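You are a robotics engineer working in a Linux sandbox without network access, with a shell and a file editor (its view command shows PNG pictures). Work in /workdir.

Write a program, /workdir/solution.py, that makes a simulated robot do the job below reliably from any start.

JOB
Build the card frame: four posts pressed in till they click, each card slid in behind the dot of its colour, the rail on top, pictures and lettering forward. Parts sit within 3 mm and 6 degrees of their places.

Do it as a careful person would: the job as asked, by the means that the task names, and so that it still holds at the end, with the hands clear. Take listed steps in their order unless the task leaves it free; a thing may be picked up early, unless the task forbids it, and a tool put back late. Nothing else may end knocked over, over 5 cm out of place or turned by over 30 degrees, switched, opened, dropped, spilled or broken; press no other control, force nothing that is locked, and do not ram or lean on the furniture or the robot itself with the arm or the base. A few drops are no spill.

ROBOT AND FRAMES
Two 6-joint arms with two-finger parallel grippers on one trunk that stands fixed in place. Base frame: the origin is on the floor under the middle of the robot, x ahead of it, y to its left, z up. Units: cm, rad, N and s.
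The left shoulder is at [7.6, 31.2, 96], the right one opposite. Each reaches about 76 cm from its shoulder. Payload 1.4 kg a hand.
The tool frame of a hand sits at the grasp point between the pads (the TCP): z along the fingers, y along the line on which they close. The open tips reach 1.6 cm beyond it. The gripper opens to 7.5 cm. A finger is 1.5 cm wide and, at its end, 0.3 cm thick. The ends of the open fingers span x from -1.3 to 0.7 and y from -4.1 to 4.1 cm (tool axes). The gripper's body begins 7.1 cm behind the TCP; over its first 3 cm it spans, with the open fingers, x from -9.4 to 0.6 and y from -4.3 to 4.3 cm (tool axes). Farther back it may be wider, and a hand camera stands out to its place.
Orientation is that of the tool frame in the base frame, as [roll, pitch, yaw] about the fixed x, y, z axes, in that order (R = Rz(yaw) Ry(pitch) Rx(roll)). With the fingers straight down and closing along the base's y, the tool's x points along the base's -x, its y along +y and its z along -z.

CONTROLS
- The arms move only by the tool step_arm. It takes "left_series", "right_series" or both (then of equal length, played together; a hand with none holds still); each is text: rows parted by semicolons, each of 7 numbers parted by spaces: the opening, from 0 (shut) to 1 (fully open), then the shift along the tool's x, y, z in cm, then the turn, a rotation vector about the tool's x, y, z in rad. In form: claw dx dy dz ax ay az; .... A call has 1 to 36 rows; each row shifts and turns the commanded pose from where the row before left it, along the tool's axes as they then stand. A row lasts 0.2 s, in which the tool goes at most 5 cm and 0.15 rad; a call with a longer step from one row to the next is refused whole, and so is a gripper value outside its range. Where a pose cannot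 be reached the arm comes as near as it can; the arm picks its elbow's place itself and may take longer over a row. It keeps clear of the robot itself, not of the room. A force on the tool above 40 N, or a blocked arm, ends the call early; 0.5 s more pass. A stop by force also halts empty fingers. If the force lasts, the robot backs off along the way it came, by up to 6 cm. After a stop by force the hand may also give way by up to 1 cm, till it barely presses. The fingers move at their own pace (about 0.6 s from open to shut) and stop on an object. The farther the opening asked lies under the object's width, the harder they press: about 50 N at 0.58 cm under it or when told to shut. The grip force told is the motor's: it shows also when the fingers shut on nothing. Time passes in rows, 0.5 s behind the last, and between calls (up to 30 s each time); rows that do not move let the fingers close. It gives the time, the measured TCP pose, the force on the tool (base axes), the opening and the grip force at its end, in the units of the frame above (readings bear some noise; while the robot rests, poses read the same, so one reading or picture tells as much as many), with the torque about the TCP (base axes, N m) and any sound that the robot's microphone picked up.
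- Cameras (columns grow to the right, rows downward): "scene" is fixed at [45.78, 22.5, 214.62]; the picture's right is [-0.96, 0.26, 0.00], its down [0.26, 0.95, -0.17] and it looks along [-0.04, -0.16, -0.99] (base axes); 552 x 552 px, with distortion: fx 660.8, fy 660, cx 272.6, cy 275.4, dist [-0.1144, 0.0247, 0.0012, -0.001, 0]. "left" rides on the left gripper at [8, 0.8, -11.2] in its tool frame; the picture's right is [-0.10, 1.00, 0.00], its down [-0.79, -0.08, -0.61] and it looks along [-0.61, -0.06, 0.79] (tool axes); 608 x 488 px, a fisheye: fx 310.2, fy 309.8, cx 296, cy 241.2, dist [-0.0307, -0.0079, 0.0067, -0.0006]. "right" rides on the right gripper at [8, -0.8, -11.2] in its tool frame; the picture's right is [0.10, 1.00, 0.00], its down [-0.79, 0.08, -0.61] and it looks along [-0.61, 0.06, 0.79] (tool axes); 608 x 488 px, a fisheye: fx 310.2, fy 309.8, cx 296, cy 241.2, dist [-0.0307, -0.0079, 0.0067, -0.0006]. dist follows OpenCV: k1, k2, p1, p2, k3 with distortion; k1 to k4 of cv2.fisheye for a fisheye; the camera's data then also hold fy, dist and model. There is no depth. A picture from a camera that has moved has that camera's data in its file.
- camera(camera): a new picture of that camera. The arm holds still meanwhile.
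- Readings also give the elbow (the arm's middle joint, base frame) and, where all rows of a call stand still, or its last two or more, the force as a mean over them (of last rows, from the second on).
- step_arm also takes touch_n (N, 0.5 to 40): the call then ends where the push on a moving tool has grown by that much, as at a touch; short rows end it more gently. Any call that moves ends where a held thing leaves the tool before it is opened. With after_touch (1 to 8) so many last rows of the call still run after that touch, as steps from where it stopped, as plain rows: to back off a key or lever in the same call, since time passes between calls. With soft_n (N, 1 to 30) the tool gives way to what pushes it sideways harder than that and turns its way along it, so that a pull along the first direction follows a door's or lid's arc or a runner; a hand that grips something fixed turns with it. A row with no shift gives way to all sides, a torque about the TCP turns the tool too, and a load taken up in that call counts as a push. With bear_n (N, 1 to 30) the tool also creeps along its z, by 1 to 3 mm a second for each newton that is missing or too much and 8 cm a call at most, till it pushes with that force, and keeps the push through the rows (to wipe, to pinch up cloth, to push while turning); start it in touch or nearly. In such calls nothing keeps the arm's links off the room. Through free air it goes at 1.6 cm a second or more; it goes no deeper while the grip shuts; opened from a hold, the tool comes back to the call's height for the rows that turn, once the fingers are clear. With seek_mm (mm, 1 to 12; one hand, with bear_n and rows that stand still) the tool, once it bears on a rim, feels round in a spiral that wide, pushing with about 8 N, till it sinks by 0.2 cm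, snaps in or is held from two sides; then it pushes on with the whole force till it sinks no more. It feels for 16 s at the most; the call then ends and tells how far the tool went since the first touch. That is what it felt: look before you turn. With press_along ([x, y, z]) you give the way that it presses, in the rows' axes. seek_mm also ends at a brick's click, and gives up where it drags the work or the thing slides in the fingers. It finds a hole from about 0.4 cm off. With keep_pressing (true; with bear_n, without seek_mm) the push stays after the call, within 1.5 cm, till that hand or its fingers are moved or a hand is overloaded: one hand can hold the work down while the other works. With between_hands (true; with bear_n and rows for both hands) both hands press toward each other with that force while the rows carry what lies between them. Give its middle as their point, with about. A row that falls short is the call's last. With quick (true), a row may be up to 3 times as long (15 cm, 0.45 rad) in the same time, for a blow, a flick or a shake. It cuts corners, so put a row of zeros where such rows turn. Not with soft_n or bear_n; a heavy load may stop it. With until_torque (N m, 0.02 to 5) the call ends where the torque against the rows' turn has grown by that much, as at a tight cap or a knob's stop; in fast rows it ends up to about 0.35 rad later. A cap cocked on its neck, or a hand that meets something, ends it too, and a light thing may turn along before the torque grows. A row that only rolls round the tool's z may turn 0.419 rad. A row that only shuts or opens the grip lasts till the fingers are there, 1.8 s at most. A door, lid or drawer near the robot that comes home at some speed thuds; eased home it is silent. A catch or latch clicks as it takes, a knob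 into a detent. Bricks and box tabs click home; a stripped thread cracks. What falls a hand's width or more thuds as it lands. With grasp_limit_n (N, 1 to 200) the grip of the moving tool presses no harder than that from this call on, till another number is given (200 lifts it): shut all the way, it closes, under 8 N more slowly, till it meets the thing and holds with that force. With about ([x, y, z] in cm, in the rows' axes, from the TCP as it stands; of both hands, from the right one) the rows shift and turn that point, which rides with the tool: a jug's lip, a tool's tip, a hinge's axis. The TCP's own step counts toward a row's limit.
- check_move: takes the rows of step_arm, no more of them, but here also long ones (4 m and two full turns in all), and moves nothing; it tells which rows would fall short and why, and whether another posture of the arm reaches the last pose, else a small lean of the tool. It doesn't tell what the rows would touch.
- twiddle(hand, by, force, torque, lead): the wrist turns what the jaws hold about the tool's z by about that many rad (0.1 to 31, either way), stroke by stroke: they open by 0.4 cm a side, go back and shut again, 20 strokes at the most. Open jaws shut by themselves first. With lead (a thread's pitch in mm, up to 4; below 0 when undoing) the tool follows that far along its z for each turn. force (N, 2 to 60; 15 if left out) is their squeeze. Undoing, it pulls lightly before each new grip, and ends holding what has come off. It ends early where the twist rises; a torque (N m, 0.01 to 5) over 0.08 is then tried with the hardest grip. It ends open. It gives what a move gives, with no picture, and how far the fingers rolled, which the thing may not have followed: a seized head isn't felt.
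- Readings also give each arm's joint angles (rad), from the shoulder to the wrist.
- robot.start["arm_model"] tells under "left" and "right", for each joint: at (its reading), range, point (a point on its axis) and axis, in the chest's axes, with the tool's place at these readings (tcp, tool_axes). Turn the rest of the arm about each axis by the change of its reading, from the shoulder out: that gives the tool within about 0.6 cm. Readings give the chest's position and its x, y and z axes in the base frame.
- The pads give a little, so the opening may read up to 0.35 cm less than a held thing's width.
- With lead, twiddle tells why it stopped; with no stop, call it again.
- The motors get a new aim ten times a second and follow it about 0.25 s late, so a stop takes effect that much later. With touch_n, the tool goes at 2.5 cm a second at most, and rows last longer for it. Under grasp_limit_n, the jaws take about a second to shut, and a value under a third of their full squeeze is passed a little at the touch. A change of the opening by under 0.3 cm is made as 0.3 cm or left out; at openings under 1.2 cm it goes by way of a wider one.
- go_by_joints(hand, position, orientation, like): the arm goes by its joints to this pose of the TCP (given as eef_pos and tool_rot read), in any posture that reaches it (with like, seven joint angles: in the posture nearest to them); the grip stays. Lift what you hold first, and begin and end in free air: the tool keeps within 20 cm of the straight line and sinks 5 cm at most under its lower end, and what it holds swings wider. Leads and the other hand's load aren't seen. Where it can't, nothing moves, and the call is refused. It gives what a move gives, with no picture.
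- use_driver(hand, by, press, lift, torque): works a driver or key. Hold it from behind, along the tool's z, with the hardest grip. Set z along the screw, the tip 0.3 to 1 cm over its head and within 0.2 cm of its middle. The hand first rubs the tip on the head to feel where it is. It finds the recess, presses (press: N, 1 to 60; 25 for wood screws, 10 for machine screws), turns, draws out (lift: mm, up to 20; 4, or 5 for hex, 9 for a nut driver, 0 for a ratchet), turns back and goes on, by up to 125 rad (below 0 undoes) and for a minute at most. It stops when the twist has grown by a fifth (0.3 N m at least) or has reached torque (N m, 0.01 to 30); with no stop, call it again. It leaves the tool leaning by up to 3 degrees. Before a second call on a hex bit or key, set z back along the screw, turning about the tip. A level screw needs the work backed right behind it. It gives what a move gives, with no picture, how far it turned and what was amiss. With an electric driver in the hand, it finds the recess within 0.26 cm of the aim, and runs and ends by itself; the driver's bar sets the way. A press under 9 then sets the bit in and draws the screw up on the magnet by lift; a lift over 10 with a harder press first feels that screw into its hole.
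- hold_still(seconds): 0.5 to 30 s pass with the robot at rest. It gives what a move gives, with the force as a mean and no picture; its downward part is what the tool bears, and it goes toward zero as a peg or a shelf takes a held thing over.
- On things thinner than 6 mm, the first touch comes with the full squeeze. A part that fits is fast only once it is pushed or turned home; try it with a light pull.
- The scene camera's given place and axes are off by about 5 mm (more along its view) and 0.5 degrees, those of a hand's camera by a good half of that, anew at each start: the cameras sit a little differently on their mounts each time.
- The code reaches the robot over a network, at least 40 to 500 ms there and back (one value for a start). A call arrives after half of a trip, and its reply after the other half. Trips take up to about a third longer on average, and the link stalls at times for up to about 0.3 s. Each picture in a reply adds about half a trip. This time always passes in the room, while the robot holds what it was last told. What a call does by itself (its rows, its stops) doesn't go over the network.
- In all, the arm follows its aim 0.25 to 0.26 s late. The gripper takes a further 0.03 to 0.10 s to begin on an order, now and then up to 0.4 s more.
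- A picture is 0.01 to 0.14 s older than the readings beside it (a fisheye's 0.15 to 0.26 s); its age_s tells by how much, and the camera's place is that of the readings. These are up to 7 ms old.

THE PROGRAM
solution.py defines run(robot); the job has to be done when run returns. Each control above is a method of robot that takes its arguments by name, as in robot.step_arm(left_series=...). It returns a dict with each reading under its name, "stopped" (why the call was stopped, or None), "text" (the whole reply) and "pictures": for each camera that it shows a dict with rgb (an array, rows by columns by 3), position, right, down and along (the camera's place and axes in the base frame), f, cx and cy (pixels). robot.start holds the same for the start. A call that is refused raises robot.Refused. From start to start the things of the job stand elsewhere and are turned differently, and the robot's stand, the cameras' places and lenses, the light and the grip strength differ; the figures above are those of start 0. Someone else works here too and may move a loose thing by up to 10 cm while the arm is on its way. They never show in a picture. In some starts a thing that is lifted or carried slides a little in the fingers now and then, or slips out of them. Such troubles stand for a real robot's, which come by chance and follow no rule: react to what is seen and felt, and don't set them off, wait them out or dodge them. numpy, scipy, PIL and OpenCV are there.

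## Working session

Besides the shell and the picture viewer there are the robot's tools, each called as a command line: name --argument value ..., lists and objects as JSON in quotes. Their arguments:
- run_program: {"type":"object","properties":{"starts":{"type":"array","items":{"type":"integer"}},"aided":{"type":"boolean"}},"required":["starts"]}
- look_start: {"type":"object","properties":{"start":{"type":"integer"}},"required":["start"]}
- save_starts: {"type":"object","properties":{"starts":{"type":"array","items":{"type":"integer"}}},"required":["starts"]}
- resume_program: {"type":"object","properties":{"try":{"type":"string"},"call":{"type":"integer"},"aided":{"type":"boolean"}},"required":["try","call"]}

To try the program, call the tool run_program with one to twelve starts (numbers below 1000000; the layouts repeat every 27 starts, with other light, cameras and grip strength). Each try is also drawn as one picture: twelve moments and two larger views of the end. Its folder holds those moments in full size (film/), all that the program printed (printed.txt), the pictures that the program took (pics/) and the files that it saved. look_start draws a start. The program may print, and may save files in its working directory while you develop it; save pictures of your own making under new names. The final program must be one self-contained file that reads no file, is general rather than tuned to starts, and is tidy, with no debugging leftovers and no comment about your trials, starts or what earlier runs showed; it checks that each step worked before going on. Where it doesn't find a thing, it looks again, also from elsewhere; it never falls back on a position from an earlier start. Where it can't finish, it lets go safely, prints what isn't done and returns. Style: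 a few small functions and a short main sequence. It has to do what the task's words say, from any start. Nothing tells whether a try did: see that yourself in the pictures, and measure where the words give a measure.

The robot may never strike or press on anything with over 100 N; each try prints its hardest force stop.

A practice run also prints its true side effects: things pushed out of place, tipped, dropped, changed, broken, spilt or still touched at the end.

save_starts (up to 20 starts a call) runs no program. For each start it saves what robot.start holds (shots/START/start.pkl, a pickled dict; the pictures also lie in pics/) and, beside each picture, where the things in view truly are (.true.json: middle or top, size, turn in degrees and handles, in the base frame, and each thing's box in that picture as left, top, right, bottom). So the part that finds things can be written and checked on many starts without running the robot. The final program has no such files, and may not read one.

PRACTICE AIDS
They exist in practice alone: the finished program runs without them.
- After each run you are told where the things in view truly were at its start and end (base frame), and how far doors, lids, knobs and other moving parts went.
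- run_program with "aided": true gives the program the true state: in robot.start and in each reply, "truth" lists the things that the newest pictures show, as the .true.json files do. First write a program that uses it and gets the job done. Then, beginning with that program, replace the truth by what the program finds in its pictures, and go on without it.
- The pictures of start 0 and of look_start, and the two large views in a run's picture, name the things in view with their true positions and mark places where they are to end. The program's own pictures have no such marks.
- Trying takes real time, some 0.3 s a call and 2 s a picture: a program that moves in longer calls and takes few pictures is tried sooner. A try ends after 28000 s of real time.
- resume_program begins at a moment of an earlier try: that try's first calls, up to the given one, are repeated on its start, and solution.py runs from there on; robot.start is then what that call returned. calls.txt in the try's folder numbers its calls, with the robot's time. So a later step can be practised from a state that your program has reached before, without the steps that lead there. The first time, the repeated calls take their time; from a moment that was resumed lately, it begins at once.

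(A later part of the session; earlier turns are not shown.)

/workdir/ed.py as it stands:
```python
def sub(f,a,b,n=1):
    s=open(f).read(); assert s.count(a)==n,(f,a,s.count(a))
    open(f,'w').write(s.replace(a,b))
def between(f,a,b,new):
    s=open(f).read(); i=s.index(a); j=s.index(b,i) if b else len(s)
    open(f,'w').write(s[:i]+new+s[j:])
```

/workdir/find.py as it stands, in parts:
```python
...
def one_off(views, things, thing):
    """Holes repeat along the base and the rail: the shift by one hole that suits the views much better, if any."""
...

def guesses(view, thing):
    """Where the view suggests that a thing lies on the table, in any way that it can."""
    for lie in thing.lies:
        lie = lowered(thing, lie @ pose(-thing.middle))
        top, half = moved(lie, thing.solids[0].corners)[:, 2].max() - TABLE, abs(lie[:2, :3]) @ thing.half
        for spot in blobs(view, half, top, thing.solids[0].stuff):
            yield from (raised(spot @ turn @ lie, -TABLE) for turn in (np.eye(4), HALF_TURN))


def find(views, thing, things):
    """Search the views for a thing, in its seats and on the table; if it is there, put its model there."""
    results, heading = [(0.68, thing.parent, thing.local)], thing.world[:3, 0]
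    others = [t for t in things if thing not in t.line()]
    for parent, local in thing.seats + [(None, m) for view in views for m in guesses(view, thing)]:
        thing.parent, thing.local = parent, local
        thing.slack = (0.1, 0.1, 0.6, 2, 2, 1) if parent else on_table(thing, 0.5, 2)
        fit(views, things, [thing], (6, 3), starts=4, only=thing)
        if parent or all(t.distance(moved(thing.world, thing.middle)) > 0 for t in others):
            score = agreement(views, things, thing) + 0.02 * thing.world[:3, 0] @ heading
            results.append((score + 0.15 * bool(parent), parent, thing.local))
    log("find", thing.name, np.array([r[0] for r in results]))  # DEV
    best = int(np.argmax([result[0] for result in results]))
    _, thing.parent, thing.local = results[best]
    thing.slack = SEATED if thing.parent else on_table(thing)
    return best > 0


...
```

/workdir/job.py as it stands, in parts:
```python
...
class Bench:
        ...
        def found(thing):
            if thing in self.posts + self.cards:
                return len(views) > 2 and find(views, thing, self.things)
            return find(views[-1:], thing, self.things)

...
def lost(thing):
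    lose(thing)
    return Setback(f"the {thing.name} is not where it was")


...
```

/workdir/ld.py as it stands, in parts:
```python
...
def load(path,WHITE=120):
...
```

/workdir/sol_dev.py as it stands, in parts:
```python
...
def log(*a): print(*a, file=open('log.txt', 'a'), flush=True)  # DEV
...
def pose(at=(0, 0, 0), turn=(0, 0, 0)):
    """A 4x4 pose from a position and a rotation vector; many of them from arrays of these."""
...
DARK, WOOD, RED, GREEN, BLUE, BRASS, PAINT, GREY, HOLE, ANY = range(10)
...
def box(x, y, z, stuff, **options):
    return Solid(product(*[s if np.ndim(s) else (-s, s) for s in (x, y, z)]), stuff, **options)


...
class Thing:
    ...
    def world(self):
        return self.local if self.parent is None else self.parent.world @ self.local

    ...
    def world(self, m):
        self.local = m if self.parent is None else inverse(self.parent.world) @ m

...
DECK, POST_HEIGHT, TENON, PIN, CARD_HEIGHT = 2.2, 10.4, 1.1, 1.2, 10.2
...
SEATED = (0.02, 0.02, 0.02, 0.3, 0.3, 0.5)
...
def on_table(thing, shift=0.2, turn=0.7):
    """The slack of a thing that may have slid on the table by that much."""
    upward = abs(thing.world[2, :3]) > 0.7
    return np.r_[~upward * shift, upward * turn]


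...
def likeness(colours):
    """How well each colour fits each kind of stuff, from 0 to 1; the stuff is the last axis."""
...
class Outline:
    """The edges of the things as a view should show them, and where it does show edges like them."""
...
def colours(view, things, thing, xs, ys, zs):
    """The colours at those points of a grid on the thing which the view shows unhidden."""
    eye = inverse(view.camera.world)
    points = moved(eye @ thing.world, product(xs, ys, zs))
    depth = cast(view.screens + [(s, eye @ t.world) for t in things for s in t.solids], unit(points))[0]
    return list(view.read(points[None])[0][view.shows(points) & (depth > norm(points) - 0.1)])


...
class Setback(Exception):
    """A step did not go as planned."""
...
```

```bash
cd /workdir && sed -n 1,330p job.py
```

```text
from plan import *

# ---------------------------------------------------------------- the bench

LOOKOUTS = np.array([tool((25, 18, 97), -15, 25), tool((25, -18, 97), 15, 25), tool((28, 48, 98), 0, 25),
                     tool((28, -48, 98), 0, 25), tool((32, -14, 99), -15, 45), tool((32, 14, 99), 15, 45)])


class Bench:
    """The two arms, and what is known of the things on the table."""

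    def __init__(self, robot):
        self.robot, self.arms = robot, [Arm(robot, side) for side in ("left", "right")]
        above = robot.start["pictures"]["scene"]
        self.camera = Thing("camera", None, camera_pose(above), (0.5, 0.5, 0.8, 0.5, 0.5, 0.5))
        self.white = View(above, self.camera).table_colour()
        self.lay_out()

    def lay_out(self):
        self.base, self.rail = make_base(), make_rail()
        self.post_holder = make_holder("post holder", (5, 7.5, 0.8), POST_SEATS, (1.35, 1.55, 2.2))
        self.card_holder = make_holder("card holder", (5.8, 7.8, 1), CARD_SEATS, (4.3, 1, 2.6))
        self.posts = [make_post(self.post_holder, seat) for seat in POST_SEATS]
        self.cards = [make_card(self.card_holder, seat) for seat in CARD_SEATS]
        self.things = [self.base, self.rail, self.post_holder, self.card_holder] + self.posts + self.cards
        self.stages, self.newly_found, self.rail_aside = [], set(), False
        self.way = self.watcher = self.holder_home = None
        self.edge, self.setbacks = 0, 0

    def loose(self):
        return [t for t in self.things if t.parent is None]

    def placed(self):
        return [task.part for stage in self.stages for task in stage if task.part]

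    def open_stages(self):
        return [tasks for stage in self.stages if (tasks := [task for task in stage if not task.part])]

    def other(self, arm):
        return self.arms[arm is self.arms[0]]

    def go(self, arm, goal):
        arm.follow(route(arm, goal, self.things, self.edge), 3.5 if arm.load else 4.5)

    def park(self, *arms):
        self.watcher = None
        for arm in arms:
            rest = tool((24, 47 * arm.outward, 102), 0, 10)
            if norm(twist(arm.hand.world, rest)[:3]) > 4:
                self.go(arm, rest)

    def travel(self, arm, goal):
        self.park(self.other(arm))
        self.go(arm, goal)

    def watch(self, arm):
        """Have the other hand look on from the side while this one works with its load."""
        spot = vantage(self.other(arm), arm, self.things)
        if spot is not None:
            self.go(self.other(arm), spot)
            self.watcher = self.other(arm)

    def look(self, arm, *wanted):
        """Fit the hands, the load, the loose things and the wanted ones to new pictures, which must bear them out."""
        eyes = [arm] + [self.watcher] * bool(self.watcher)
        views, hands = [eye.view() for eye in eyes], [eye.hand for eye in eyes]
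        scene = self.things + hands + [finger for eye in eyes for finger in eye.fingers]
        free = [t for t in scene if t in (*hands, arm.load, *self.loose(), *wanted)]
        before = [h.world for h in hands]  # DEV
        for eye, view in zip(eyes, views):
            fit([view], scene, [eye.hand], (16, 8) if eye.sightings else (40, 16, 8), starts=4)
        if arm.load:
            arm.load.slack = in_grip(arm.load, *((0.3, 3) if self.watcher else (0.1, 1)))
        fit(views, scene, free, (8, 4, 3) if self.watcher else (4, 3))
        if arm.load and hold(views, scene, arm.load) < (0.8 if self.watcher else 0.5):
            arm.load.local = arm.load.local @ pose((one_off(views, scene, arm.load), 0, 0))
            if search_grip(views, scene, arm.load):
                fit(views, scene, free, (4, 3))
        lines = [Outline(view, scene, 3) for view in views]
        for eye, o, b in zip(eyes, lines, before): shot(eye, o, self, b, wanted, arm.load)  # DEV
        for thing in wanted:
            self.confirm(thing, lines)
        for eye, outline in zip(eyes, lines):
            if outline.agreement(*[t for t in self.things if t is not eye.load])[0] > 0.5:
                eye.learn()
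        return views[0]

    def confirm(self, thing, lines):
        """The outlines must bear out the thing and what carries it; less so once a survey has borne them out."""
        enough, carrier = 0.42 * 0.7 ** self.setbacks, thing.line()[-1]
        for t, slack, share in ((carrier, (1, 0, 0), 1), (carrier, (0, 1, 1), 1), (thing, (1, 1, 1), 0.7)):
            if support(lines, t, (*slack, 0, 0, 0)) < share * enough:
                raise lost(t)
        if self.setbacks < 2 and one_off([o.view for o in lines], lines[0].things, thing):
            raise lost(thing)

    def lookout(self, spot, *wanted):
        """A view from this spot that stays good when the hand moves on."""
        arm = self.arms[int(spot[1, 3] < 0)]
        self.travel(arm, spot)
        view = self.look(arm, *wanted)
        view.camera, view.screens = Thing("camera", None, arm.camera.world, FIXED), arm.screens()
        return view

    def survey(self):
        """Make sure of every loose thing: from above, and then from the hands for as long as one is missing."""
        def found(thing):
            if thing in self.posts + self.cards:
                return len(views) > 2 and find(views, thing, self.things)
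            return find(views[-1:], thing, self.things)

        self.park(*self.arms)
        views = [View(self.robot.camera(camera="scene")["pictures"]["scene"], self.camera, self.white)]
        fit(views, self.things, [self.camera], (10, 4, 3), starts=4)
        missing = [t for t in self.loose() if agreement(views, self.things, t) < 0.75]
        self.newly_found.update(missing)
        for spot in (*LOOKOUTS, None):
            missing = [t for t in missing if not found(t)]
            shot(None, Outline(views[-1], self.things, 3), self, None, (), None)  # DEV
            if not missing:
                return
            if spot is not None:
                views.append(self.lookout(spot))
        raise Setback("cannot find the " + " or the ".join(t.name for t in missing))


def lose(thing):
    """Take a thing's model off the table, so that it is looked for again: where it was, and elsewhere."""
    if thing.parent is None or thing.parent.name != "hand":
        thing.seats = [(thing.parent, thing.local)]
    thing.parent, thing.local = None, NOWHERE @ thing.world


def lost(thing):
    lose(thing)
    return Setback(f"the {thing.name} is not where it was")


# ---------------------------------------------------------------- what goes where

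SPREAD = np.linspace(-1, 1, 7)


class Task:
    """One of these parts has to go to one of these seats (poses in the base's frame); `part` is the one that has."""

    def __init__(self, name, parts, seats, grips):
        self.name, self.parts, self.seats, self.grips, self.part = name, parts, np.array(seats), grips, None


def brightness(samples):
    return np.mean(samples, 0)[1] if len(samples) > 3 else np.nan


def sample_colours(bench):
    """The colours of each dot, and of each card's rim and two faces, from as many lookouts as that takes."""
    samples = collections.defaultdict(list)
    for spot in LOOKOUTS[[0, 1, 4, 3, 5]]:
        view = bench.lookout(spot)
        for n, card in enumerate(bench.cards):
            dot_grid = BAYS[n] + 0.4 * SPREAD, -2.2 + 0.4 * SPREAD, [DECK]
            samples["dot", n] += colours(view, bench.things, bench.base, *dot_grid)
            samples["rim", n] += colours(view, bench.things, card, 3.2 * SPREAD, 0.1 * SPREAD, [CARD_HEIGHT])
            for side in (-1, 1):
                samples[side, n] += colours(view, bench.things, card, 2.6 * SPREAD, [0.35 * side], 6 + 3.4 * SPREAD)
        log({k: (len(v), np.mean(v, 0).round(2) if v else 0) for k, v in samples.items()})  # DEV
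        if all(min(len(samples["dot", n]), len(samples["rim", n]), len(samples[-1, n] + samples[1, n])) > 12
               for n in range(3)):
            return samples
    raise Setback("cannot make out the colours")


def list_tasks(bench):
    """Tell the colours of dots and cards and which way the cards face, and list the tasks, stage by stage."""
    samples = sample_colours(bench)
    for n, card in enumerate(bench.cards):
        side = max((-1, 1), key=lambda s: len(samples[s, n]))
        if (brightness(samples[side, n]) > 0.3) != (side < 0):
            card.local = card.local @ HALF_TURN
    dots, rims = ([unit(likeness(np.array(samples[kind, n]))[:, RED:BLUE + 1].mean(0)) for n in range(3)]
                  for kind in ("dot", "rim"))
    order = max(itertools.permutations(range(3)), key=lambda p: sum(a @ rims[n] for a, n in zip(dots, p)))
    plan_stages(bench, [bench.cards[n] for n in order], [("red", "green", "blue")[d.argmax()] for d in dots])


def plan_stages(bench, cards, names):
    bench.stages = [
        [Task("a post", bench.posts, pose((x, 0, DECK)) @ [np.eye(4), HALF_TURN], POST_GRIPS) for x in SOCKETS],
        [Task(f"the {name} card", [card], [pose((x, 0, DECK))], CARD_GRIPS) for name, card, x in zip(names, cards, BAYS)],
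        [Task("the rail", [bench.rail], [pose((0, 0, DECK + POST_HEIGHT))], RAIL_GRIPS)]]
    bench.edge = min(footprint(t)[:, 0].min() for t in bench.loose())
    bench.holder_home = bench.card_holder.world


def read_rail(bench, half_turn):
    """See on which side of the rail its lettered plate is; if not on the model's, give that this half turn."""
    rail, heights = bench.rail, 0.85 + 0.3 * SPREAD
    for spot in LOOKOUTS[np.argsort(abs(LOOKOUTS[:, 1, 3] - rail.world[1, 3]))]:
        view = bench.lookout(spot)
        for side in (-1, 1):
            plate = colours(view, bench.things, rail, 4 * SPREAD, [1.2 * side], heights)
            wood = colours(view, bench.things, rail, (-12, -10, -8, 8, 10, 12), [1.2 * side], heights)
            log("plate", side, len(plate), len(wood), brightness(plate), brightness(wood))  # DEV
            if len(plate) > 25 and len(wood) > 15:
                if (brightness(plate) > 1.3 * brightness(wood)) != (side < 0):
                    rail.local = rail.local @ pose(rail.middle, half_turn) @ pose(-rail.middle)
                return
    raise Setback("cannot see the lettering of the rail")


def take_stock(bench):
    """Find all things, read what has to be read on them, and open the tasks again whose parts have left their seats."""
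    bench.survey()
    if bench.rail in bench.newly_found and bench.rail.parent is None:
        read_rail(bench, (180, 0, 0) if bench.stages else (0, 0, 180))
    bench.newly_found.clear()
    if not bench.stages:
        list_tasks(bench)
    for task in itertools.chain(*bench.stages):
        if task.part and task.part.parent is not bench.base:
            task.part = None


def spare_parts(bench, task):
    return [p for p in task.parts if p not in bench.placed()]


def best_way(bench, task):
    """The way for the part in hand, else for one that has slipped into the task's seat, else the easiest."""
    parts, goals = spare_parts(bench, task), bench.base.world @ task.seats
    if bench.way:
        return onward(bench, bench.way, goals)
    slipped_in = [([part], goal[None]) for part in parts for goal in goals if alike(part.world, goal)]
    return cheapest(bench, task.grips, *(slipped_in + [(parts, goals)])[0])


def toil(bench, thing, moves):
    """What the open tasks would cost, the later stages counting less, if the thing got each of these moves."""
    total = 0
    for n, stage in enumerate(bench.open_stages()):
        for task in stage:
            parts = spare_parts(bench, task)
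            before, after = (moves if t is thing else STAY for t in (parts[0].parent, bench.base))
            for seats in [task.seats] + [np.vstack([t.seats for t in stage])] * (thing is parts[0].parent):
                total += least(prices(bench, task.grips, parts, bench.base.world @ seats, before, after)) * (0.4 if n else 1)
    return total


# ---------------------------------------------------------------- handling


def take_hold(bench, way):
    """Close the fingers on a part where it stands."""
    arm, part = way.arm, way.part
    if way.price > FEASIBLE:
        raise Setback(f"the {part.name} or its place is out of reach")
    arm.opening = way.grips.width + PLAY
    bench.travel(arm, raised(part.world @ way.grasp, way.above + 1))
    bench.look(arm, part)
    arm.align(raised(part.world @ way.grasp, way.above + 0.5), 0.6)
    arm.move(raised(part.world @ way.grasp, 0.7), 1.5, touch_n=15)
    bench.look(arm, part)
    arm.hover(raised(part.world @ way.grasp, 0.4), 0.9)
    arm.hover(part.world @ way.grasp, 0.9)
    arm.align(part.world @ way.grasp, 0.3 + 0.1 * bench.setbacks)
    arm.grip(0)
    log("width", arm.width)  # DEV
    if abs(arm.width + 0.1 - 2 * abs(way.grasp[:3, 1]) @ part.half) > 0.3:
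        raise lost(part)


def pick(bench, way):
    """Take a part, and draw it out of its seat unless that is its goal."""
    arm, part = way.arm, way.part
    there, depth = alike(part.world, way.goal), way.grips.rims[0] if part.parent is bench.base else 0
    take_hold(bench, way)
    bench.look(arm)
    off = vector(inverse(part.world @ way.grasp) @ arm.hand.world)
    log("grasp off", off)  # DEV
    part.seats = [(part.parent, part.local)]
    bench.way, arm.load, arm.clicked, part.parent = way, part, False, arm.hand
    part.local = inverse(way.grasp @ pose(off[:3] * (1, 0, 1), off[3:] * (0, 1, 0)))
    if not there:
        arm.move(raised(arm.hand.world, max(depth + 1, 3)), 1)


def let_go(bench, way):
    bench.way = way.arm.load = None
    way.arm.grip(way.grips.width + PLAY)
    way.arm.move(raised(way.arm.hand.world, way.above))


def settle(bench, arm, thing):
    """See where a thing that was just let go has come to stand."""
    thing.slack = on_table(thing, 0.8, 3)
    bench.look(arm, thing)
    thing.slack = on_table(thing)


def put_down(bench, goal):
    """Set the load on the table. If the goal has it on an edge, it topples and has to be found again."""
    way = bench.way
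    arm, part = way.arm, way.part
    bench.travel(arm, raised(goal, 2.5) @ inverse(part.local))
    bench.look(arm)
    arm.hover(raised(goal, 1.2) @ inverse(part.local), 1)
    arm.hover(raised(goal, 0.6) @ inverse(part.local), 0.7)
    if abs(goal[2, :3]).max() < 0.95:
        arm.sink(1.0)
        lose(part)
        bench.way = arm.load = None
        arm.grip(arm.width + 1.2)
        arm.move(arm.hand.world @ pose((0, 0, -4)), 0.7)
        raise Setback(f"the {part.name} had to be rolled over")
    arm.sink(1.4)
    log("down", vector(part.world), arm.force)  # DEV
    part.parent, part.local = None, resting(part, part.world)
    let_go(bench, way)
    settle(bench, arm, part)


def thread(bench, arm, carrier, seat, rims):
    """Bring the load over its seat and lower it, again and again if it meets a rim, till it has entered."""
    part = arm.load

    def goal(x, y, height):
        return carrier.world @ pose((x, y, height)) @ seat @ inverse(part.local)

    def feet():
        """Where the ends of the part's foot are, from where they belong."""
```

```bash
cd /workdir && sed -n 331,641p job.py; cat hook.py build.py ld.py st.py sm.py
```

```text
        ends = np.array([(part.low[0] + 0.85, 0, part.low[2]), (part.high[0] - 0.85, 0, part.low[2])])
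        return moved(inverse(carrier.world) @ part.world, ends) - moved(seat, ends)

    def entered():
        return feet()[:, 2].max() < rims[-1] - 0.25 and norm(feet()[:, :2]).max() < 0.3

    if entered():
        return
    bench.travel(arm, goal(0, 0, rims[0] + 2))
    bench.watch(arm)
    bench.look(arm, carrier)
    log("in hand", vector(inverse(part.local)))  # DEV
    arm.hover(goal(0, 0, rims[0] + 0.9), 1)
    for attempt in range(16):
        spiral = np.sqrt(max(attempt - 1, 0)) * np.array([np.cos(2.4 * attempt), np.sin(2.4 * attempt)])
        aside = spiral * (0.11 if part in bench.cards else 0.05, 0.05)
        for _ in range(3):
            arm.hover(goal(*aside, rims[0] + 0.45), 0.6)
            log("hover", aside, feet().ravel())  # DEV
            if norm(feet()[:, :2] - aside).max() < 0.12:
                break
        for rim in rims:
            arm.sink(feet()[:, 2].max() - rim + 0.7)
            log("sunk", feet().ravel(), arm.force)  # DEV
            if feet()[:, 2].max() > rim - 0.25:
                break
        bench.look(arm, carrier)
        log("seen", feet().ravel(), vector(inverse(part.local)))  # DEV
        if entered():
            return
        arm.move(raised(arm.hand.world, rims[0] + 0.4 - feet()[:, 2].min()), 1)
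    raise Setback(f"the {part.name} does not go in")


def push_home(arm, goal, grips):
    """Lower the load to its goal and press it down, harder and harder till it clicks."""
    try:
        arm.move(goal @ inverse(arm.load.local), 1.5, touch_n=18)
        q = arm.aim(goal @ inverse(arm.load.local))
        for force in grips.forces:
            arm.press(q, force)
            log("press", force, twist(goal, arm.load.world), arm.force)  # DEV
            if arm.clicked:
                break
        arm.press(q, 0)
    except Setback:
        if not grips.clicks:    # a post may be wedged by now: it has to stay where it is
            raise


def insert(bench, carrier, seat, grips):
    """Put the load in a seat of the carrier; the fingers stay on it."""
    arm, part = bench.way.arm, bench.way.part
    part.seats = part.seats[:1] + [(carrier, seat)]
    thread(bench, arm, carrier, seat, grips.rims)
    push_home(arm, carrier.world @ seat, grips)
    part.parent, part.local, part.slack = carrier, seat, SEATED


def put_back(bench):
    """Return the load to where it was taken from."""
    way = bench.way
    carrier, seat = way.part.seats[0]
    if carrier is None or carrier.world[2, 3] > NOWHERE[2, 3]:
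        return put_down(bench, lowered(way.part, carrier.world @ seat if carrier else seat))
    rims = way.grips.rims if carrier is bench.base else [carrier.high[2] - seat[2, 3] - way.part.low[2]]
    insert(bench, carrier, seat, way.grips._replace(rims=rims, forces=(3,), clicks=False))
    let_go(bench, way)


# ---------------------------------------------------------------- making room


def drag(bench, thing, move, handles, grips):
    """Slide a thing over the table by a part that stands in it."""
    way = min((cheapest(bench, grips, [h], [move @ h.world]) for h in handles), key=lambda w: w.price)
    arm, goal = way.arm, move @ thing.world
    log("DRAG", thing.name, vector(thing.world), vector(goal), way.price, arm.side, vector(way.grasp))  # DEV
    take_hold(bench, way)
    grasp = inverse(thing.world) @ arm.hand.world
    arm.move(goal @ grasp, 0.8, lift=4.5 if thing is bench.base else 0)
    for _ in range(3):
        log("lag", arm.order - arm.q, arm.force, twist(goal @ grasp, arm.hand.world))  # DEV
        rest = twist(arm.hand.world, goal @ grasp) * (1, 1, 0, 0, 0, 1)
        arm.drive([arm.order + arm.aim(twisted(arm.hand.world, rest)) - arm.q], 0.5)
    log("lag", arm.order - arm.q, arm.force, twist(goal @ grasp, arm.hand.world))  # DEV
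    thing.world = resting(thing, arm.hand.world @ inverse(grasp))
    arm.drive([arm.aim(thing.world @ grasp) + arm.sag], 0.5)
    thing.world = resting(thing, arm.hand.world @ inverse(grasp))
    log("dragged", vector(thing.world))  # DEV
    let_go(bench, way)
    settle(bench, arm, thing)
    log("stands", vector(thing.world))  # DEV


def parking(bench, part, ys, turns):
    """Shifts that take a part to bare table, at one of these places along the table's edge."""
    bare = part.distance(np.dstack([GRID, np.full(GRID.shape[:2], TABLE)])) < 4
    for spot in LOOKOUTS[:4]:
        if ys[0] < spot[1, 3] < ys[-1]:
            bare |= bare_table(bench.lookout(spot))
    steps = product(bench.edge + np.arange(1, 16, 1.5), ys, turns) - (*moved(part.world, part.middle)[:2], 0)
    moves = sliding(part, steps)
    points = moved(moves, footprint(part))
    cells = np.clip((points[..., :2] - GRID[0, 0]) / CELL, 0, np.array(bare.shape) - 1).astype(int)
    moves = moves[bare[cells[..., 0], cells[..., 1]].all(1) & (points[..., 0].min(1) > bench.edge)
                  & (gaps(part, moves, [t for t in bench.loose() if t is not part]) > 2.5)]
    if not len(moves):
        raise Setback(f"there is no room to set the {part.name} aside")
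    return moves


def set_aside(bench, part, grips, goals, later):
    """Lay a part down at that one of the goals which costs least, now and later."""
    now = least(prices(bench, grips, [part], [np.eye(4)], after=goals, roughly=True))
    ways = [(cheapest(bench, grips, [part], [goals[n]]), later[n]) for n in np.argsort(now + later)[:30]]
    way, then = min(ways, key=lambda pair: pair[0].price + pair[1])
    log("ASIDE", part.name, len(goals), vector(way.goal), way.price, then, way.arm.side, vector(way.grasp))  # DEV
    pick(bench, way)
    put_down(bench, way.goal)


def set_rail_aside(bench, frame):
    """Lay the rail where it can be brought onto a frame at `frame` from; if it is not upright, tipped that way."""
    rail, flat = bench.rail, resting(bench.rail, bench.rail.world)
    moves = parking(bench, rail, np.arange(20, 70, 2.5), [a + b for a in (0, 180) for b in range(-30, 31, 10)])
    up = np.round(flat[2, :3])
    roll = np.degrees(np.arctan2(up[1], up[2]))
    top = pose(rail.middle + up * (abs(up) @ rail.half), (-roll, 0, 0)) @ pose((0, 0, -rail.high[2]))
    tip = np.sign(roll) * (52 if up[1] else 70)
    tipped, upright = lowered(rail, flat @ pose(turn=[(-tip, 0, 0), (-roll, 0, 0)]))
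    later = least(prices(bench, RAIL_GRIPS, [rail], frame @ bench.stages[-1][0].seats,
                         moves @ upright @ inverse(rail.world), roughly=True)) + 0.2 * moves[:, 1] @ flat[:, 3]
    set_aside(bench, rail, RAIL_GRIPS._replace(poses=top @ RAIL_GRIPS.poses), moves @ raised(tipped, 0.7 * bool(tip)), later)


def stand_up(bench, post):
    """Stand a fallen post in a free socket; if no grip does well for that, lay it down more handily first."""
    sockets = [(bench.post_holder, seat) for seat in POST_SEATS] + [(bench.base, (x, 0, DECK)) for x in SOCKETS]
    sockets = [(carrier, pose(seat, (0, 0, turn))) for carrier, seat in sockets for turn in (0, 180)
               if all(norm(p.world[:3, 3] - moved(carrier.world, seat)) > 1 for p in bench.posts)]
    goals = np.array([carrier.world @ seat for carrier, seat in sockets])
    if cheapest(bench, FALLEN_GRIPS, [post], goals).price > 70:
        spots = parking(bench, post, range(-55, 66, 5), range(0, 360, 20)) @ resting(post, post.world)
        later = least(prices(bench, FALLEN_GRIPS, [post], goals, spots @ inverse(post.world), roughly=True))
        set_aside(bench, post, FALLEN_GRIPS, spots, later)
    way = cheapest(bench, FALLEN_GRIPS, [post], goals)
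    log("STAND", vector(post.world), vector(way.goal), way.price, way.arm.side, vector(way.grasp))  # DEV
    pick(bench, way)
    insert(bench, *sockets[norm(goals - way.goal).sum(1).argmin()], FALLEN_GRIPS)
    let_go(bench, way)


def shift(bench, thing, steps, handles, grips, worth):
    """Slide a thing by the one of these steps that eases the open tasks most, if that is worth it."""
    others, steps = [t for t in bench.loose() if t is not thing], np.vstack([(0, 0, 0), steps])
    fixed = [t for t in others if not (thing is bench.base and t is bench.rail and not bench.rail_aside)]
    steps = steps[passable(thing, steps, fixed, bench.edge - 2.5)]
    moves = sliding(thing, steps)
    handling = np.min([least(prices(bench, grips, [h], [h.world], after=moves)) + 3 * norm(h.local[:2, 3]) for h in handles], 0)
    price = toil(bench, thing, moves) + (worth + 0.3 * handling + 0.5 * norm(steps * (1, 1, 0.2))) * steps.any(1)
    free = np.where(passable(thing, steps, others, bench.edge - 2.5), price, np.inf)
    log("shift", thing.name, price[0], price.min(), steps[price.argmin()], free.min(), steps[free.argmin()])  # DEV
    if free.min() > price.min() + 30:
        set_rail_aside(bench, moves[price.argmin()] @ thing.world)
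        bench.rail_aside = True
        return shift(bench, thing, steps[1:], handles, grips, worth)
    if free.argmin():
        drag(bench, thing, moves[free.argmin()], handles, grips)


def relay(bench, stage):
    """If neither arm does well with both a card and its bay, have one stand it in a free bay for the other."""
    for task, other in itertools.permutations(stage, 2):
        card, stop = task.parts[0], bench.base.world @ other.seats
        way = cheapest(bench, CARD_GRIPS, [card], stop)
        stood = make_card(bench.base, other.seats[0, :3, 3])
        rest = prices(bench, CARD_GRIPS, [stood], bench.base.world @ task.seats).min()
        if max(way.price, rest) + 30 < best_way(bench, task).price:
            log("RELAY", way.price, rest)  # DEV
            pick(bench, way)
            insert(bench, bench.base, other.seats[0], CARD_GRIPS)
            return let_go(bench, way)


def nudges(bench):
    """Steps of the card holder after which it still counts as in its place."""
    steps = product(np.arange(-4.2, 0.1, 0.7), range(-3, 4), range(-24, 25, 6))
    away = np.array([twist(bench.holder_home, m) for m in sliding(bench.card_holder, steps) @ bench.card_holder.world])
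    return steps[(norm(away[:, :2]) < 4.25) & (abs(away[:, 5]) < 25)]


def bring_in_reach(bench, stage):
    """Draw the base, and if need be the card holder a little, to where the arms can do the tasks."""
    def hardest():
        return max(best_way(bench, task).price for task in stage)

    handles = [p for p in bench.posts if p in bench.placed()]
    if handles and hardest() > 15:
        steps = product(np.arange(-18, 1, 1.5), np.arange(-9, 10, 1.5), range(-24, 25, 8))
        shift(bench, bench.base, steps, handles, HANDLE_GRIPS, 10)
    if all(task.parts[0].parent is bench.card_holder for task in stage):
        if hardest() > 25:
            shift(bench, bench.card_holder, nudges(bench), [task.parts[0] for task in stage], CARD_GRIPS, 25)
        relay(bench, stage)


# ---------------------------------------------------------------- the job


def check_seat(bench, arm, part):
    """See that the part that was just let go sits all the way down."""
    seat, part.slack = part.local, (0.05, 0.05, 0.3, 0.5, 0.5, 0.5)
    bench.look(arm, part)
    log("placed", vector(inverse(seat) @ part.local))  # DEV
    if abs(moved(inverse(seat) @ part.local, part.skin()) - part.skin())[:, 2].max() > 0.3:
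        raise Setback(f"the {part.name} does not sit right")
    part.local, part.slack = seat, SEATED


def rank(bench, way):
    """First what is in the frame already, then what is easy; the first post near the middle, as the base's handle."""
    off_middle = norm(twist(bench.base.world, way.goal)[:2]) * (not bench.placed())
    return not alike(way.part.world, way.goal), way.part.parent is not bench.base, way.price + 4 * off_middle


def tidy_up(bench):
    """Set upright what has fallen over."""
    if bench.rail.world[2, 2] < 0.7:
        set_rail_aside(bench, bench.base.world)
    for post in bench.posts:
        if post.parent is None:
            stand_up(bench, post)


def fit_next(bench, stage):
    """Put the next part of this stage in its place."""
    keep(bench)  # DEV
    if bench.way:
        tasks = [t for t in stage if bench.way.part in t.parts and best_way(bench, t).price < FEASIBLE]
        if not tasks or bench.setbacks > 2:
            return put_back(bench)
        stage = tasks
    else:
        tidy_up(bench)
        bring_in_reach(bench, stage)
    keep(bench)  # DEV
    way, task = min(((best_way(bench, task), task) for task in stage), key=lambda pair: rank(bench, pair[0]))
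    seat = inverse(bench.base.world) @ way.goal
    log("TASK", task.name, round(seat[0, 3], 1), way.arm.side, way.price, vector(way.grasp), "t", way.arm.time)  # DEV
    if not bench.way:
        pick(bench, way)
    insert(bench, bench.base, seat, task.grips)
    let_go(bench, way)
    if not task.grips.clicks:
        check_seat(bench, way.arm, way.part)
    elif not way.arm.clicked:
        raise Setback("the post has not clicked")
    task.part, bench.setbacks = way.part, 0


def withdraw(bench):
    """After a setback: note what the hands still hold, and lift them clear."""
    for arm in bench.arms:
        if arm.slipped():
            log("DROP", arm.load.name, arm.side, vector(arm.hand.world), arm.time)  # DEV
            lose(arm.load)
            bench.way = arm.load = None
        if not arm.load and arm.opening < 2:
            arm.grip(arm.width + PLAY)
        ups = raised(arm.hand.world, np.arange(16.0))
        free = clearance(ups, outline_of(arm), [t for t in bench.things if t is not arm.load]) > 1.5
        height = (free | (arm.room(raised(ups, 1)) < 2)).argmax()
        arm.move(ups[max(height, 4 * (not arm.load and arm.hand.world[2, 3] < TABLE + 15))], 1.5)


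def build(bench):
    """Carry on with the job from whatever state things are in, look the frame over, and take the hands away."""
    withdraw(bench)
    take_stock(bench)
    while bench.open_stages():
        fit_next(bench, bench.open_stages()[0])
    for spot in LOOKOUTS[:2]:
        bench.lookout(spot, *bench.placed())
    bench.park(*bench.arms)


def give_up(bench):
    """Put down what is held, take the hands away, and tell what is not done."""
    for step in (withdraw, lambda b: b.way and put_back(b), lambda b: b.way and let_go(b, b.way), withdraw, lambda b: b.park(*b.arms)):
        try:
            step(bench)
        except Setback as trouble:
            print("While leaving:", trouble)
    left = [task.name for stage in bench.open_stages() for task in stage]
    print("Not done:", ", ".join(left) or ("the last look at the frame" if bench.stages else "the whole frame"))


def run(robot):
    bench = Bench(robot)
    for _ in range(25):
        try:
            return build(bench)
        except Setback as trouble:
            print("Setback:", trouble)
            log("SETBACK", trouble)  # DEV
            keep(bench)  # DEV
            bench.setbacks += 1
            if bench.setbacks > 7:
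                break
    give_up(bench)
N_SHOT = [0]
def shot(arm, o, bench, before, wanted, load):
    import pickle
    N_SHOT[0] += 1
    view, k = o.view, 2
    im = cv2.resize(np.ascontiguousarray(np.asarray(view.data['rgb'])[:, :, :3]), None, fx=k, fy=k, interpolation=cv2.INTER_CUBIC)
    if len(o.point):
        j = (o.weight * np.exp(-o.offset ** 2 / 8)).argmax(1); n = np.arange(len(j))
        for p, d, w in zip((view.pixels(o.point) + .5) * k - .5, o.offset[n, j], o.weight[n, j]):
            cv2.circle(im, (int(p[0] * 16), int(p[1] * 16)), 16, (0, 0, 255) if w < .12 else (0, 255, 0) if abs(d) < .8 else (255, 0, 0), -1, shift=4)
    cv2.imwrite('%03d.jpg' % N_SHOT[0], im[:, :, ::-1])
    pickle.dump(dict(pic=view.data, white=arm.white if arm else bench.white, things=[(t.name, t.world, t.parent.name if t.parent else None) for t in bench.things], cam=view.camera.world,
                     hand=arm and arm.hand.world, q=arm and arm.q, width=arm and arm.width, load=arm and arm.load and bench.things.index(arm.load)), open('%03d.pkl' % N_SHOT[0], 'wb'))
    log('look', N_SHOT[0], arm and arm.side[0], 't%d' % (arm.time if arm else 0), '%.2f %d' % o.agreement(*bench.things),
        *['%s %.2f %d s%.2f' % (t.name, *o.agreement(t), support([o], t, (1, 1, 1, 0, 0, 0))) for t in (*wanted, *([load] if load else []))], *['(%s %.2f %d)' % (t.name, *o.agreement(*family(t, bench.things))) for t in bench.loose() if (lambda a: a[0] < .5 and a[1] > 20)(o.agreement(*family(t, bench.things)))], *(['jump', twist(before, arm.hand.world)] if arm else []))


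def keep(bench):
    import pickle
    robot = bench.robot
    for o in (bench, *bench.arms): o.robot = None
    name = 'state_%d.pkl' % max(a.time for a in bench.arms)
    class P(pickle.Pickler):
        def persistent_id(self, o):
            for k, v in CLASSES.items():
                if v is o and (isinstance(v, (Grips, type)) and getattr(v, '__module__', '') == __name__): return k
    P(open(name, 'wb')).dump(bench)
    for o in (bench, *bench.arms): o.robot = robot
    log('KEEP', name)


RESUME = None
CLASSES = dict(globals())
real_run = run


class Spy:
    def __init__(self, robot): self.r, self.n = robot, 0
    def __getattr__(self, k): return getattr(self.r, k)
    def camera(self, camera):
        r = self.r.camera(camera=camera)
        if camera == 'scene':
            self.n += 1
            if self.n > 1 or RESUME: log('TRUTH', [(t['name'].split()[-1][:4], *t['centre'], t['yaw'], t['tilt']) for t in r.get('truth', []) if t['name'].split()[0] in ('frame', 'prize', 'grooved', 'card', 'post') and 'holder' in t['name'] or t['name'] in ('frame base', 'frame rail', 'prize card', 'grooved post')])
        return r


def run(robot):
    return real_run(Spy(robot))


if RESUME:
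    def Bench(robot):
        import pickle
        class U(pickle.Unpickler):
            def persistent_load(self, k): return CLASSES[k]
        bench = U(open(RESUME, 'rb')).load()
        for o in (bench, *bench.arms): o.robot = robot
        return bench
import re,sys
dev='final' not in sys.argv
out=open('head.txt').read()
for n in ('geo','mod','see','find','kin','arm','plan','job'):
    s=open(n+'.py').read()
    s=re.sub(r'^from (geo|mod|see|find|kin|arm|plan) import \*\n','',s,flags=re.M)
    if not dev: s=''.join(l for l in s.splitlines(True) if not l.rstrip().endswith('# DEV'))
    out+=s.strip('\n')+'\n\n\n'
if dev: out+=open('hook.py').read().replace('RESUME = None','RESUME = %r'%next(('/workdir/'+a for a in sys.argv if a.endswith('.pkl')),None))
open('solution.py','w').write(out.rstrip('\n')+'\n')
import pickle,sys
from job import *
import geo
def load(path,WHITE=120):
    d=pickle.load(open(path,'rb'))
    class B: pass
    b=B()
    b.base,b.rail=make_base(),make_rail()
    b.post_holder = make_holder("post holder", (5, 7.5, 0.8), POST_SEATS, (1.35, 1.55, 2.2))
    b.card_holder = make_holder("card holder", (5.8, 7.8, 1), CARD_SEATS, (4.3, 1, 2.6))
    b.posts = [make_post(b.post_holder, seat) for seat in POST_SEATS]
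    b.cards = [make_card(b.card_holder, seat) for seat in CARD_SEATS]
    b.things = [b.base, b.rail, b.post_holder, b.card_holder] + b.posts + b.cards
    b.hand=make_hand(); b.fingers=[make_finger(b.hand,s) for s in (-1,1)]
    b.scene=list(b.things)
    if d['hand'] is not None:
        b.hand.world=d['hand']
        for f,s in zip(b.fingers,(-1,1)): f.local=pose((0,s*d['width']/2,0))
        b.scene+= [b.hand]+b.fingers
    by={t.name:t for t in b.things[:4]}; by['hand']=b.hand; by[None]=None
    for t,(n,w,p) in zip(b.things,d['things']):
        t.parent=by[p]; t.world=w
    b.camera=Thing('camera',b.hand if d['hand'] is not None else None,np.eye(4),(0.3,)*6); b.camera.world=d['cam']
    b.view=View(d['pic'],b.camera,d.get('white',WHITE)); b.d=d
    b.load=b.things[d['load']] if d.get('load') is not None else None
    return b
def draw(b,name,o=None):
    o=o or Outline(b.view,b.scene,3)
    view,k=o.view,2
    im = cv2.resize(np.ascontiguousarray(np.asarray(view.data['rgb'])[:, :, :3]), None, fx=k, fy=k, interpolation=cv2.INTER_CUBIC)
    j = (o.weight * np.exp(-o.offset ** 2 / 8)).argmax(1); n = np.arange(len(j))
    for p, d, w in zip((view.pixels(o.point) + .5) * k - .5, o.offset[n, j], o.weight[n, j]):
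        cv2.circle(im, (int(p[0] * 16), int(p[1] * 16)), 16, (0, 0, 255) if w < .12 else (0, 255, 0) if abs(d) < .8 else (255, 0, 0), -1, shift=4)
    cv2.imwrite(name, im[:, :, ::-1])
def pair(d,n):
    a,w=load(d+'/%03d.pkl'%n),load(d+'/%03d.pkl'%(n+1))
    a.scene+=[w.hand]+w.fingers; a.views=[a.view,w.view]; a.watch=w
    return a
def pairs(d):
    L=[l.split() for l in open(d+'/log.txt') if l.startswith('look')]
    for u,v in zip(L,L[1:]):
        if {u[2],v[2]}=={'l','r'} and u[6]=='base' and v[6]=='base' and int(v[1])==int(u[1])+1 and v[10] in('post','card','rail') and pickle.load(open(d+'/%03d.pkl'%int(u[1]),'rb'))['load'] is not None: yield int(u[1])
import pickle,sys,numpy as np
import solution as S
from solution import *
S.log=print
class U(pickle.Unpickler):
    def persistent_load(self,k): return getattr(S,k)
    def find_class(self,m,n): return getattr(S,n) if hasattr(S,n) and 'numpy' not in m else super().find_class(m,n)
def state(p): return U(open(p,'rb')).load()
import sys,re,glob,os
for d in sorted(glob.glob('runs/%s_start*'%sys.argv[1]),key=lambda d:int(d.split('start')[1])):
    out=[]; t=0
    for l in (open(d+'/log.txt') if os.path.exists(d+'/log.txt') else ()):
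        w=l.split()
        if not w: continue
        if w[0]=='look':
            t=max(t,int(w[3][1:]))
        if w[0]=='TASK': out.append('\n  %s%s %s p%.0f:'%(w[2][0].upper() if w[2]!='rail' else 'RAIL', re.search(r' (-?\d+\.\d) (left|right)',l).group(1), re.search(r'(left|right)',l).group(1)[0], float(re.search(r'(left|right) (\S+)',l).group(2))))
        elif w[0]=='hold' and ('SLID' in l or float(w[1])<.6): out.append('h'+w[1][1:]+('>'+w[2][1:]+'SLID'+re.sub(r'\s+',' ',l[l.index('['):].strip()) if 'SLID' in l else ''))
        elif w[0]=='seen': out.append('.')
        elif w[0]=='press' and int(w[1])>=30: out.append('press'+w[1])
        elif w[0]=='placed':
            v=[float(x) for x in l[l.index('[')+1:l.index(']')].split()]; out.append('z%.2f t%d'%(v[2],t))
        elif w[0] in('DRAG','ASIDE','RELAY','STAND'): out.append('\n  '+w[0]+(' '+w[1] if w[0] in('DRAG','ASIDE') else ''))
        elif w[0] in('SETBACK','DROP','TRUTH','STRAY','FOUND'): (w[0]!='TRUTH' or 'T' in sys.argv) and out.append('\n  '+re.sub(r'\s+',' ',l.strip())[:600 if w[0]=='TRUTH' else 110])
    s=' '.join(out).replace(' .','.')
    if 'T' not in sys.argv: s=s.replace('\n  ','| ')
    print(d,s)
```

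```bash
cd /workdir && grep -n "look\|find\|STAND\|ASIDE\|DROP\|SETBACK" runs/031_start20/log.txt | cut -c1-220 | head -50; ls runs | tail -30
```

```text
1:DROP post right [ 44.86 -12.58  88.65  23.7  158.53  -4.23] 37.6
3:look 1 None t0 0.89 1252
4:look 2 l t46 0.86 1454 jump [-0.06 -0.01 -0.01 -0.15 -0.03  0.08]
5:look 3 None t0 0.86 1454
6:look 4 r t51 0.91 1365 jump [-0.05  0.15  0.11 -0.04 -0.05  0.11]
7:find post [0.68 0.31 0.41 0.75 0.79 0.84 0.84 0.23 0.33 0.09 0.14 0.57 0.57 0.75 0.74 0.08 0.11 0.15 0.17 0.27 0.31 0.54 0.55 0.24 0.27 0.6  0.62 0.48 0.46 0.69 0.69]
8:look 5 None t0 0.90 1455
10:look 6 l t60 0.86 1508 jump [ 0.03  0.03 -0.01  0.33  0.12 -0.19]
11:look 7 r t65 0.90 1452 jump [ 0.09 -0.15 -0.03  0.26 -0.01 -0.16]
12:look 8 l t69 0.90 691 jump [-0.49  0.03 -0.03 -1.4  -0.55 -0.27]
13:look 9 r t72 0.88 1021 jump [ 0.03  0.29 -0.01  1.01 -1.54 -0.04]
14:ASIDE post 1044 [ 42.09 -45.73  75.85  94.58  48.58 -94.58] 39.01473219815821 17.008603102963583 right [-1.  0.  8.  0. 60.  0.]
15:look 10 r t77 0.78 303 post 0.86 76 s0.86 jump [ 0.12  0.55  0.54 -0.01 -0.26  0.45]
18:look 11 r t82 0.77 285 post 0.89 107 s0.88 jump [ 0.15 -0.02 -0.08  0.25 -0.19  0.09]
21:look 12 r t88 0.77 305 jump [ 0.06 -0.23  0.02  0.04  0.05 -0.06]
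23:look 13 r t95 0.88 111 post 0.87 95 s0.85 jump [ 0.2   0.27  0.08 -0.54 -0.63 -0.82]
25:look 14 r t104 0.91 77 post 0.91 77 s0.90 jump [ 0.26  0.23 -0.21  0.14  0.01  0.06]
26:STAND [ 42.1  -45.87  75.85  94.56  48.6  -94.56] [ 34.65  12.63  77.2    0.     0.   102.55] 22.5 right [ -1.   0.   8.   0. 120.   0.]
27:look 15 r t107 0.85 242 post 0.89 85 s0.90 jump [ 0.38 -0.06 -0.16  0.77  0.03  0.57]
29:look 16 r t110 0.81 177 post 0.82 92 s0.82 jump [ 0.05  0.08  0.01  0.46 -0.08 -0.23]
32:look 17 r t116 0.82 148 jump [-0.08 -0.15 -0.08  0.25  0.04 -0.02]
35:look 18 r t128 0.82 307 post holder 0.77 94 s0.88 post 0.71 68 s0.71 jump [ 0.12 -0.66 -0.2  -0.6  -0.15 -0.04]
36:look 19 l t130 0.91 857 post holder 0.91 160 s0.88 post 0.94 83 s0.94 jump [ 0.02 -0.28  0.08 -0.2  -0.41  0.24]
42:look 20 r t140 0.82 306 post holder 0.76 112 s0.84 post 0.78 63 s0.78 jump [ 0.02 -0.08  0.02  0.17  0.07 -0.  ]
43:look 21 l t130 0.90 718 post holder 0.89 146 s0.87 post 0.93 62 s0.93 jump [-0.01  0.   -0.01 -0.   -0.02  0.06]
48:look 22 r t154 0.90 766 post 0.86 34 s0.87 jump [-0.05 -0.1  -0.02  0.05 -0.05  0.22]
50:look 23 r t157 0.90 620 post 0.94 39 s0.94 jump [-0.01 -0.1  -0.03 -0.06  0.   -0.06]
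53:look 24 r t163 0.87 577 jump [ 0.03  0.04 -0.   -0.1  -0.    0.05]
55:look 25 r t168 0.88 683 base 0.94 277 s0.94 post 0.86 78 s0.86 jump [-0.02  0.15  0.07 -0.01 -0.22  0.28]
56:look 26 l t171 0.79 868 base 0.94 265 s0.94 post 0.93 57 s0.94 jump [ 0.06  0.1  -0.1   0.54 -0.42  0.02]
62:look 27 r t181 0.90 661 base 0.94 275 s0.94 post 0.91 78 s0.91 jump [ 0.08 -0.29  0.09 -0.03 -0.1  -0.38]
63:look 28 l t171 0.79 872 base 0.93 261 s0.93 post 0.90 59 s0.91 jump [-0.01  0.01  0.01  0.02  0.03  0.04]
68:look 29 r t189 0.90 639 base 0.94 268 s0.94 post 0.90 81 s0.91 jump [ 0.01  0.   -0.05  0.07  0.05  0.09]
69:look 30 l t171 0.79 827 base 0.94 252 s0.94 post 0.91 62 s0.92 jump [ 0.02 -0.01 -0.04 -0.04 -0.01 -0.02]
77:look 31 l t205 0.91 794 post 0.89 35 s0.90 jump [-0.06 -0.1   0.25 -0.11 -0.52 -0.1 ]
79:look 32 l t208 0.90 682 post 0.92 39 s0.92 jump [-0.05  0.02 -0.17  0.22  0.27 -0.1 ]
82:look 33 l t214 0.82 604 jump [-0.01 -0.05 -0.02  0.06 -0.19  0.13]
85:look 34 l t219 0.91 568 base 0.93 211 s0.93 post 0.90 143 s0.91 jump [ 0.22  0.1  -0.23  0.32 -0.03  0.04]
86:look 35 r t221 0.92 920 base 0.95 262 s0.93 post 0.94 74 s0.95 jump [-0.08 -0.17 -0.01  0.06 -0.1   0.21]
90:look 36 l t228 0.92 560 base 0.95 200 s0.93 post 0.92 141 s0.93 jump [-0.13 -0.16  0.03 -0.07 -0.01 -0.28]
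91:look 37 r t221 0.92 908 base 0.94 250 s0.92 post 0.96 74 s0.96 jump [-0.   -0.02  0.01  0.03  0.07  0.01]
99:look 38 r t248 0.91 705 post 0.87 115 s0.88 jump [ 0.12  0.27  0.12  0.31 -0.25  0.19]
102:look 39 r t254 0.94 437 post 0.91 81 s0.92 jump [ 0.01  0.09  0.07  0.2  -0.28 -0.01]
110:look 40 r t270 0.93 730 base 0.95 163 s0.93 jump [ 0.01 -0.03 -0.07  0.02  0.01  0.13]
114:look 41 l t278 0.82 763 post 0.86 44 s0.86 jump [ 0.13 -0.02  0.27  0.15 -0.37  0.35]
116:look 42 l t281 0.83 592 post 0.81 56 s0.81 jump [-0.04 -0.23 -0.04 -0.05 -0.12 -0.13]
119:look 43 l t286 0.72 473 jump [ 0.07  0.   -0.    0.17  0.1  -0.1 ]
122:look 44 l t293 0.80 597 base 0.95 130 s0.85 post 0.60 87 s0.63 jump [ 0.31  0.01 -0.42  0.2  -0.23  0.16]
123:look 45 r t295 0.90 1118 base 0.95 264 s0.93 post 0.91 63 s0.91 jump [-0.01 -0.    0.03  0.15 -0.14 -0.15]
128:look 46 l t301 0.78 515 base 0.95 105 s0.77 post 0.63 87 s0.66 jump [-0.24 -0.1   0.05  0.13  0.12 -0.29]
023_start3
023_start5
023_start6
023_start7
023_start9
024_start11
024_start14
024_start23
024_start26
024_start3
024_start9
025_start26
026_start26
027_start26
028_start26
029_start26
030_start12
030_start13
030_start15
030_start16
030_start17
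030_start19
030_start20
030_start21
030_start22
030_start24
030_start25
030_start9
031_start20
032_start12
```

```bash
cd /workdir && cat > t44.py <<'E'
from ld import *
import job; job.log=lambda *a:None
def ends(view, things, post):
    out=[]
    for z in ((-0.9,-0.6,-0.3),):
        c=[]
        for xs,ys in (((-0.35,0.35),(-0.35,0.35)),((-0.3,0.3),(-0.45,0.45))):
            c+=colours(view,things,post,xs,ys,z)
        out.append((len(c), likeness(np.array(c))[:,WOOD].mean().round(2) if c else 0, likeness(np.array(c))[:,BRASS].mean().round(2) if c else 0))
    return out
FL=lambda up: pose((0,0,POST_HEIGHT/2),180*up)@pose((0,0,-POST_HEIGHT/2))
for n in (4,6,7,9,10,11,12,14,15,16,17):
    b=load('runs/031_start20/%03d.pkl'%n)
    if n==4:
        b5=load('runs/031_start20/005.pkl')
    p=[p for p in b.posts if p.parent is None]
    if not p: continue
    p=p[0]
    if p.world[2,3]>500: 
        p.world=[q for q in b5.posts if q.parent is None][0].world
    up=np.round(p.world[2,:3]); here=p.local
    r=[]
    for m in (np.eye(4),FL(up)):
        p.local=here@m
        s=p.solids[3]
        p.solids[3]=box(0.35,0.45,(-TENON,0),WOOD)
        o=Outline(b.view,b.scene,3,p)
        k=(o.local[:,2]<-0.05)
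        r.append((ends(b.view,b.scene,p), int(k.sum()), ((o.found()-0.45)*o.counts)[k].sum().round(1), ((o.found()-0.45)*o.counts).sum().round(1)))
    print(n,up,*r)
E
python3 t44.py
```

```text
4 [-1.  0.  0.] ([(8, np.float32(0.94), np.float32(0.08))], 4, np.float64(0.2), np.float64(34.2)) ([(12, np.float32(0.45), np.float32(0.01))], 25, np.float64(7.2), np.float64(38.3))
6 [-1.  0.  0.] ([(1, np.float32(0.44), np.float32(0.01))], 0, np.float64(0.0), np.float64(23.7)) ([(0, 0, 0)], 0, np.float64(0.0), np.float64(23.4))
7 [-1.  0.  0.] ([(9, np.float32(0.87), np.float32(0.09))], 6, np.float64(1.2), np.float64(34.7)) ([(12, np.float32(0.36), np.float32(0.02))], 25, np.float64(4.8), np.float64(36.8))
9 [-1.  0.  0.] ([(10, np.float32(0.93), np.float32(0.14))], 13, np.float64(3.6), np.float64(51.1)) ([(12, np.float32(0.77), np.float32(0.26))], 31, np.float64(7.5), np.float64(54.8))
10 [-1.  0.  0.] ([(0, 0, 0)], 0, np.float64(0.0), np.float64(29.8)) ([(9, np.float32(0.11), np.float32(0.0))], 15, np.float64(-5.2), np.float64(29.0))
11 [-1.  0.  0.] ([(14, np.float32(0.99), np.float32(0.25))], 20, np.float64(-4.7), np.float64(39.6)) ([(6, np.float32(0.0), np.float32(0.0))], 6, np.float64(-2.3), np.float64(39.8))
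12 [-1.  0.  0.] ([(15, np.float32(0.99), np.float32(0.25))], 34, np.float64(-1.4), np.float64(45.9)) ([(6, np.float32(0.01), np.float32(0.0))], 6, np.float64(-2.5), np.float64(44.4))
14 [-1. -0.  0.] ([(0, 0, 0)], 0, np.float64(0.0), np.float64(34.2)) ([(9, np.float32(0.02), np.float32(0.0))], 13, np.float64(-5.5), np.float64(30.7))
15 [-1. -0.  0.] ([(12, np.float32(0.99), np.float32(0.28))], 18, np.float64(0.1), np.float64(37.7)) ([(12, np.float32(0.11), np.float32(0.0))], 20, np.float64(-4.0), np.float64(33.3))
16 [-1. -0.  0.] ([(14, np.float32(0.99), np.float32(0.3))], 26, np.float64(-2.7), np.float64(31.3)) ([(15, np.float32(0.17), np.float32(0.0))], 30, np.float64(-9.6), np.float64(26.6))
17 [-1. -0.  0.] ([(13, np.float32(0.99), np.float32(0.29))], 26, np.float64(-3.3), np.float64(24.6)) ([(15, np.float32(0.19), np.float32(0.01))], 30, np.float64(-5.5), np.float64(22.1))
```

```bash
cd /workdir && cat > e1.py <<'E'
from ed import *
sub('find.py','''def guesses(view, thing):''','''def reverse(views, things, thing):
    """The ends of a lying post look much alike: turn its model end for end if the views show the tenon there."""
    def wooden():
        seen = [colour for view in views for xs, ys in (((-0.35, 0.35), (-0.35, 0.35)), ((-0.3, 0.3), (-0.45, 0.45)))
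                for colour in colours(view, things, thing, xs, ys, (-0.9, -0.6, -0.3))]
        return (sum(likeness(colour)[WOOD] for colour in seen) + 1.2) / (len(seen) + 2)

    if thing.name != "post" or thing.parent is not None:
        return False
    here, score, middle = thing.local, wooden(), np.array([0, 0, POST_HEIGHT / 2])
    thing.local = here @ pose(middle, 180 * np.round(here[2, :3])) @ pose(-middle)
    log("STRAY ends %.2f %.2f" % (score, wooden()))  # DEV
    if wooden() < score + 0.1:
        thing.local = here
    return thing.local is not here


def guesses(view, thing):''')
sub('find.py','''    thing.slack = SEATED if thing.parent else on_table(thing)
    return best > 0''','''    thing.slack = SEATED if thing.parent else on_table(thing)
    reverse(views, things, thing)
    return best > 0''')
sub('job.py','''        if self.setbacks < 2 and one_off([o.view for o in lines], lines[0].things, thing):
            raise lost(thing)
''','''        views, scene = [o.view for o in lines], lines[0].things
        if self.setbacks < 2 and one_off(views, scene, thing):
            raise lost(thing)
        if reverse(views, scene, thing):
            raise Setback("the post lies the other way round")
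''')
E
python3 e1.py && python3 build.py && python3 -c "import solution" && cat head.txt
```

```text
"""Build the card frame."""
```

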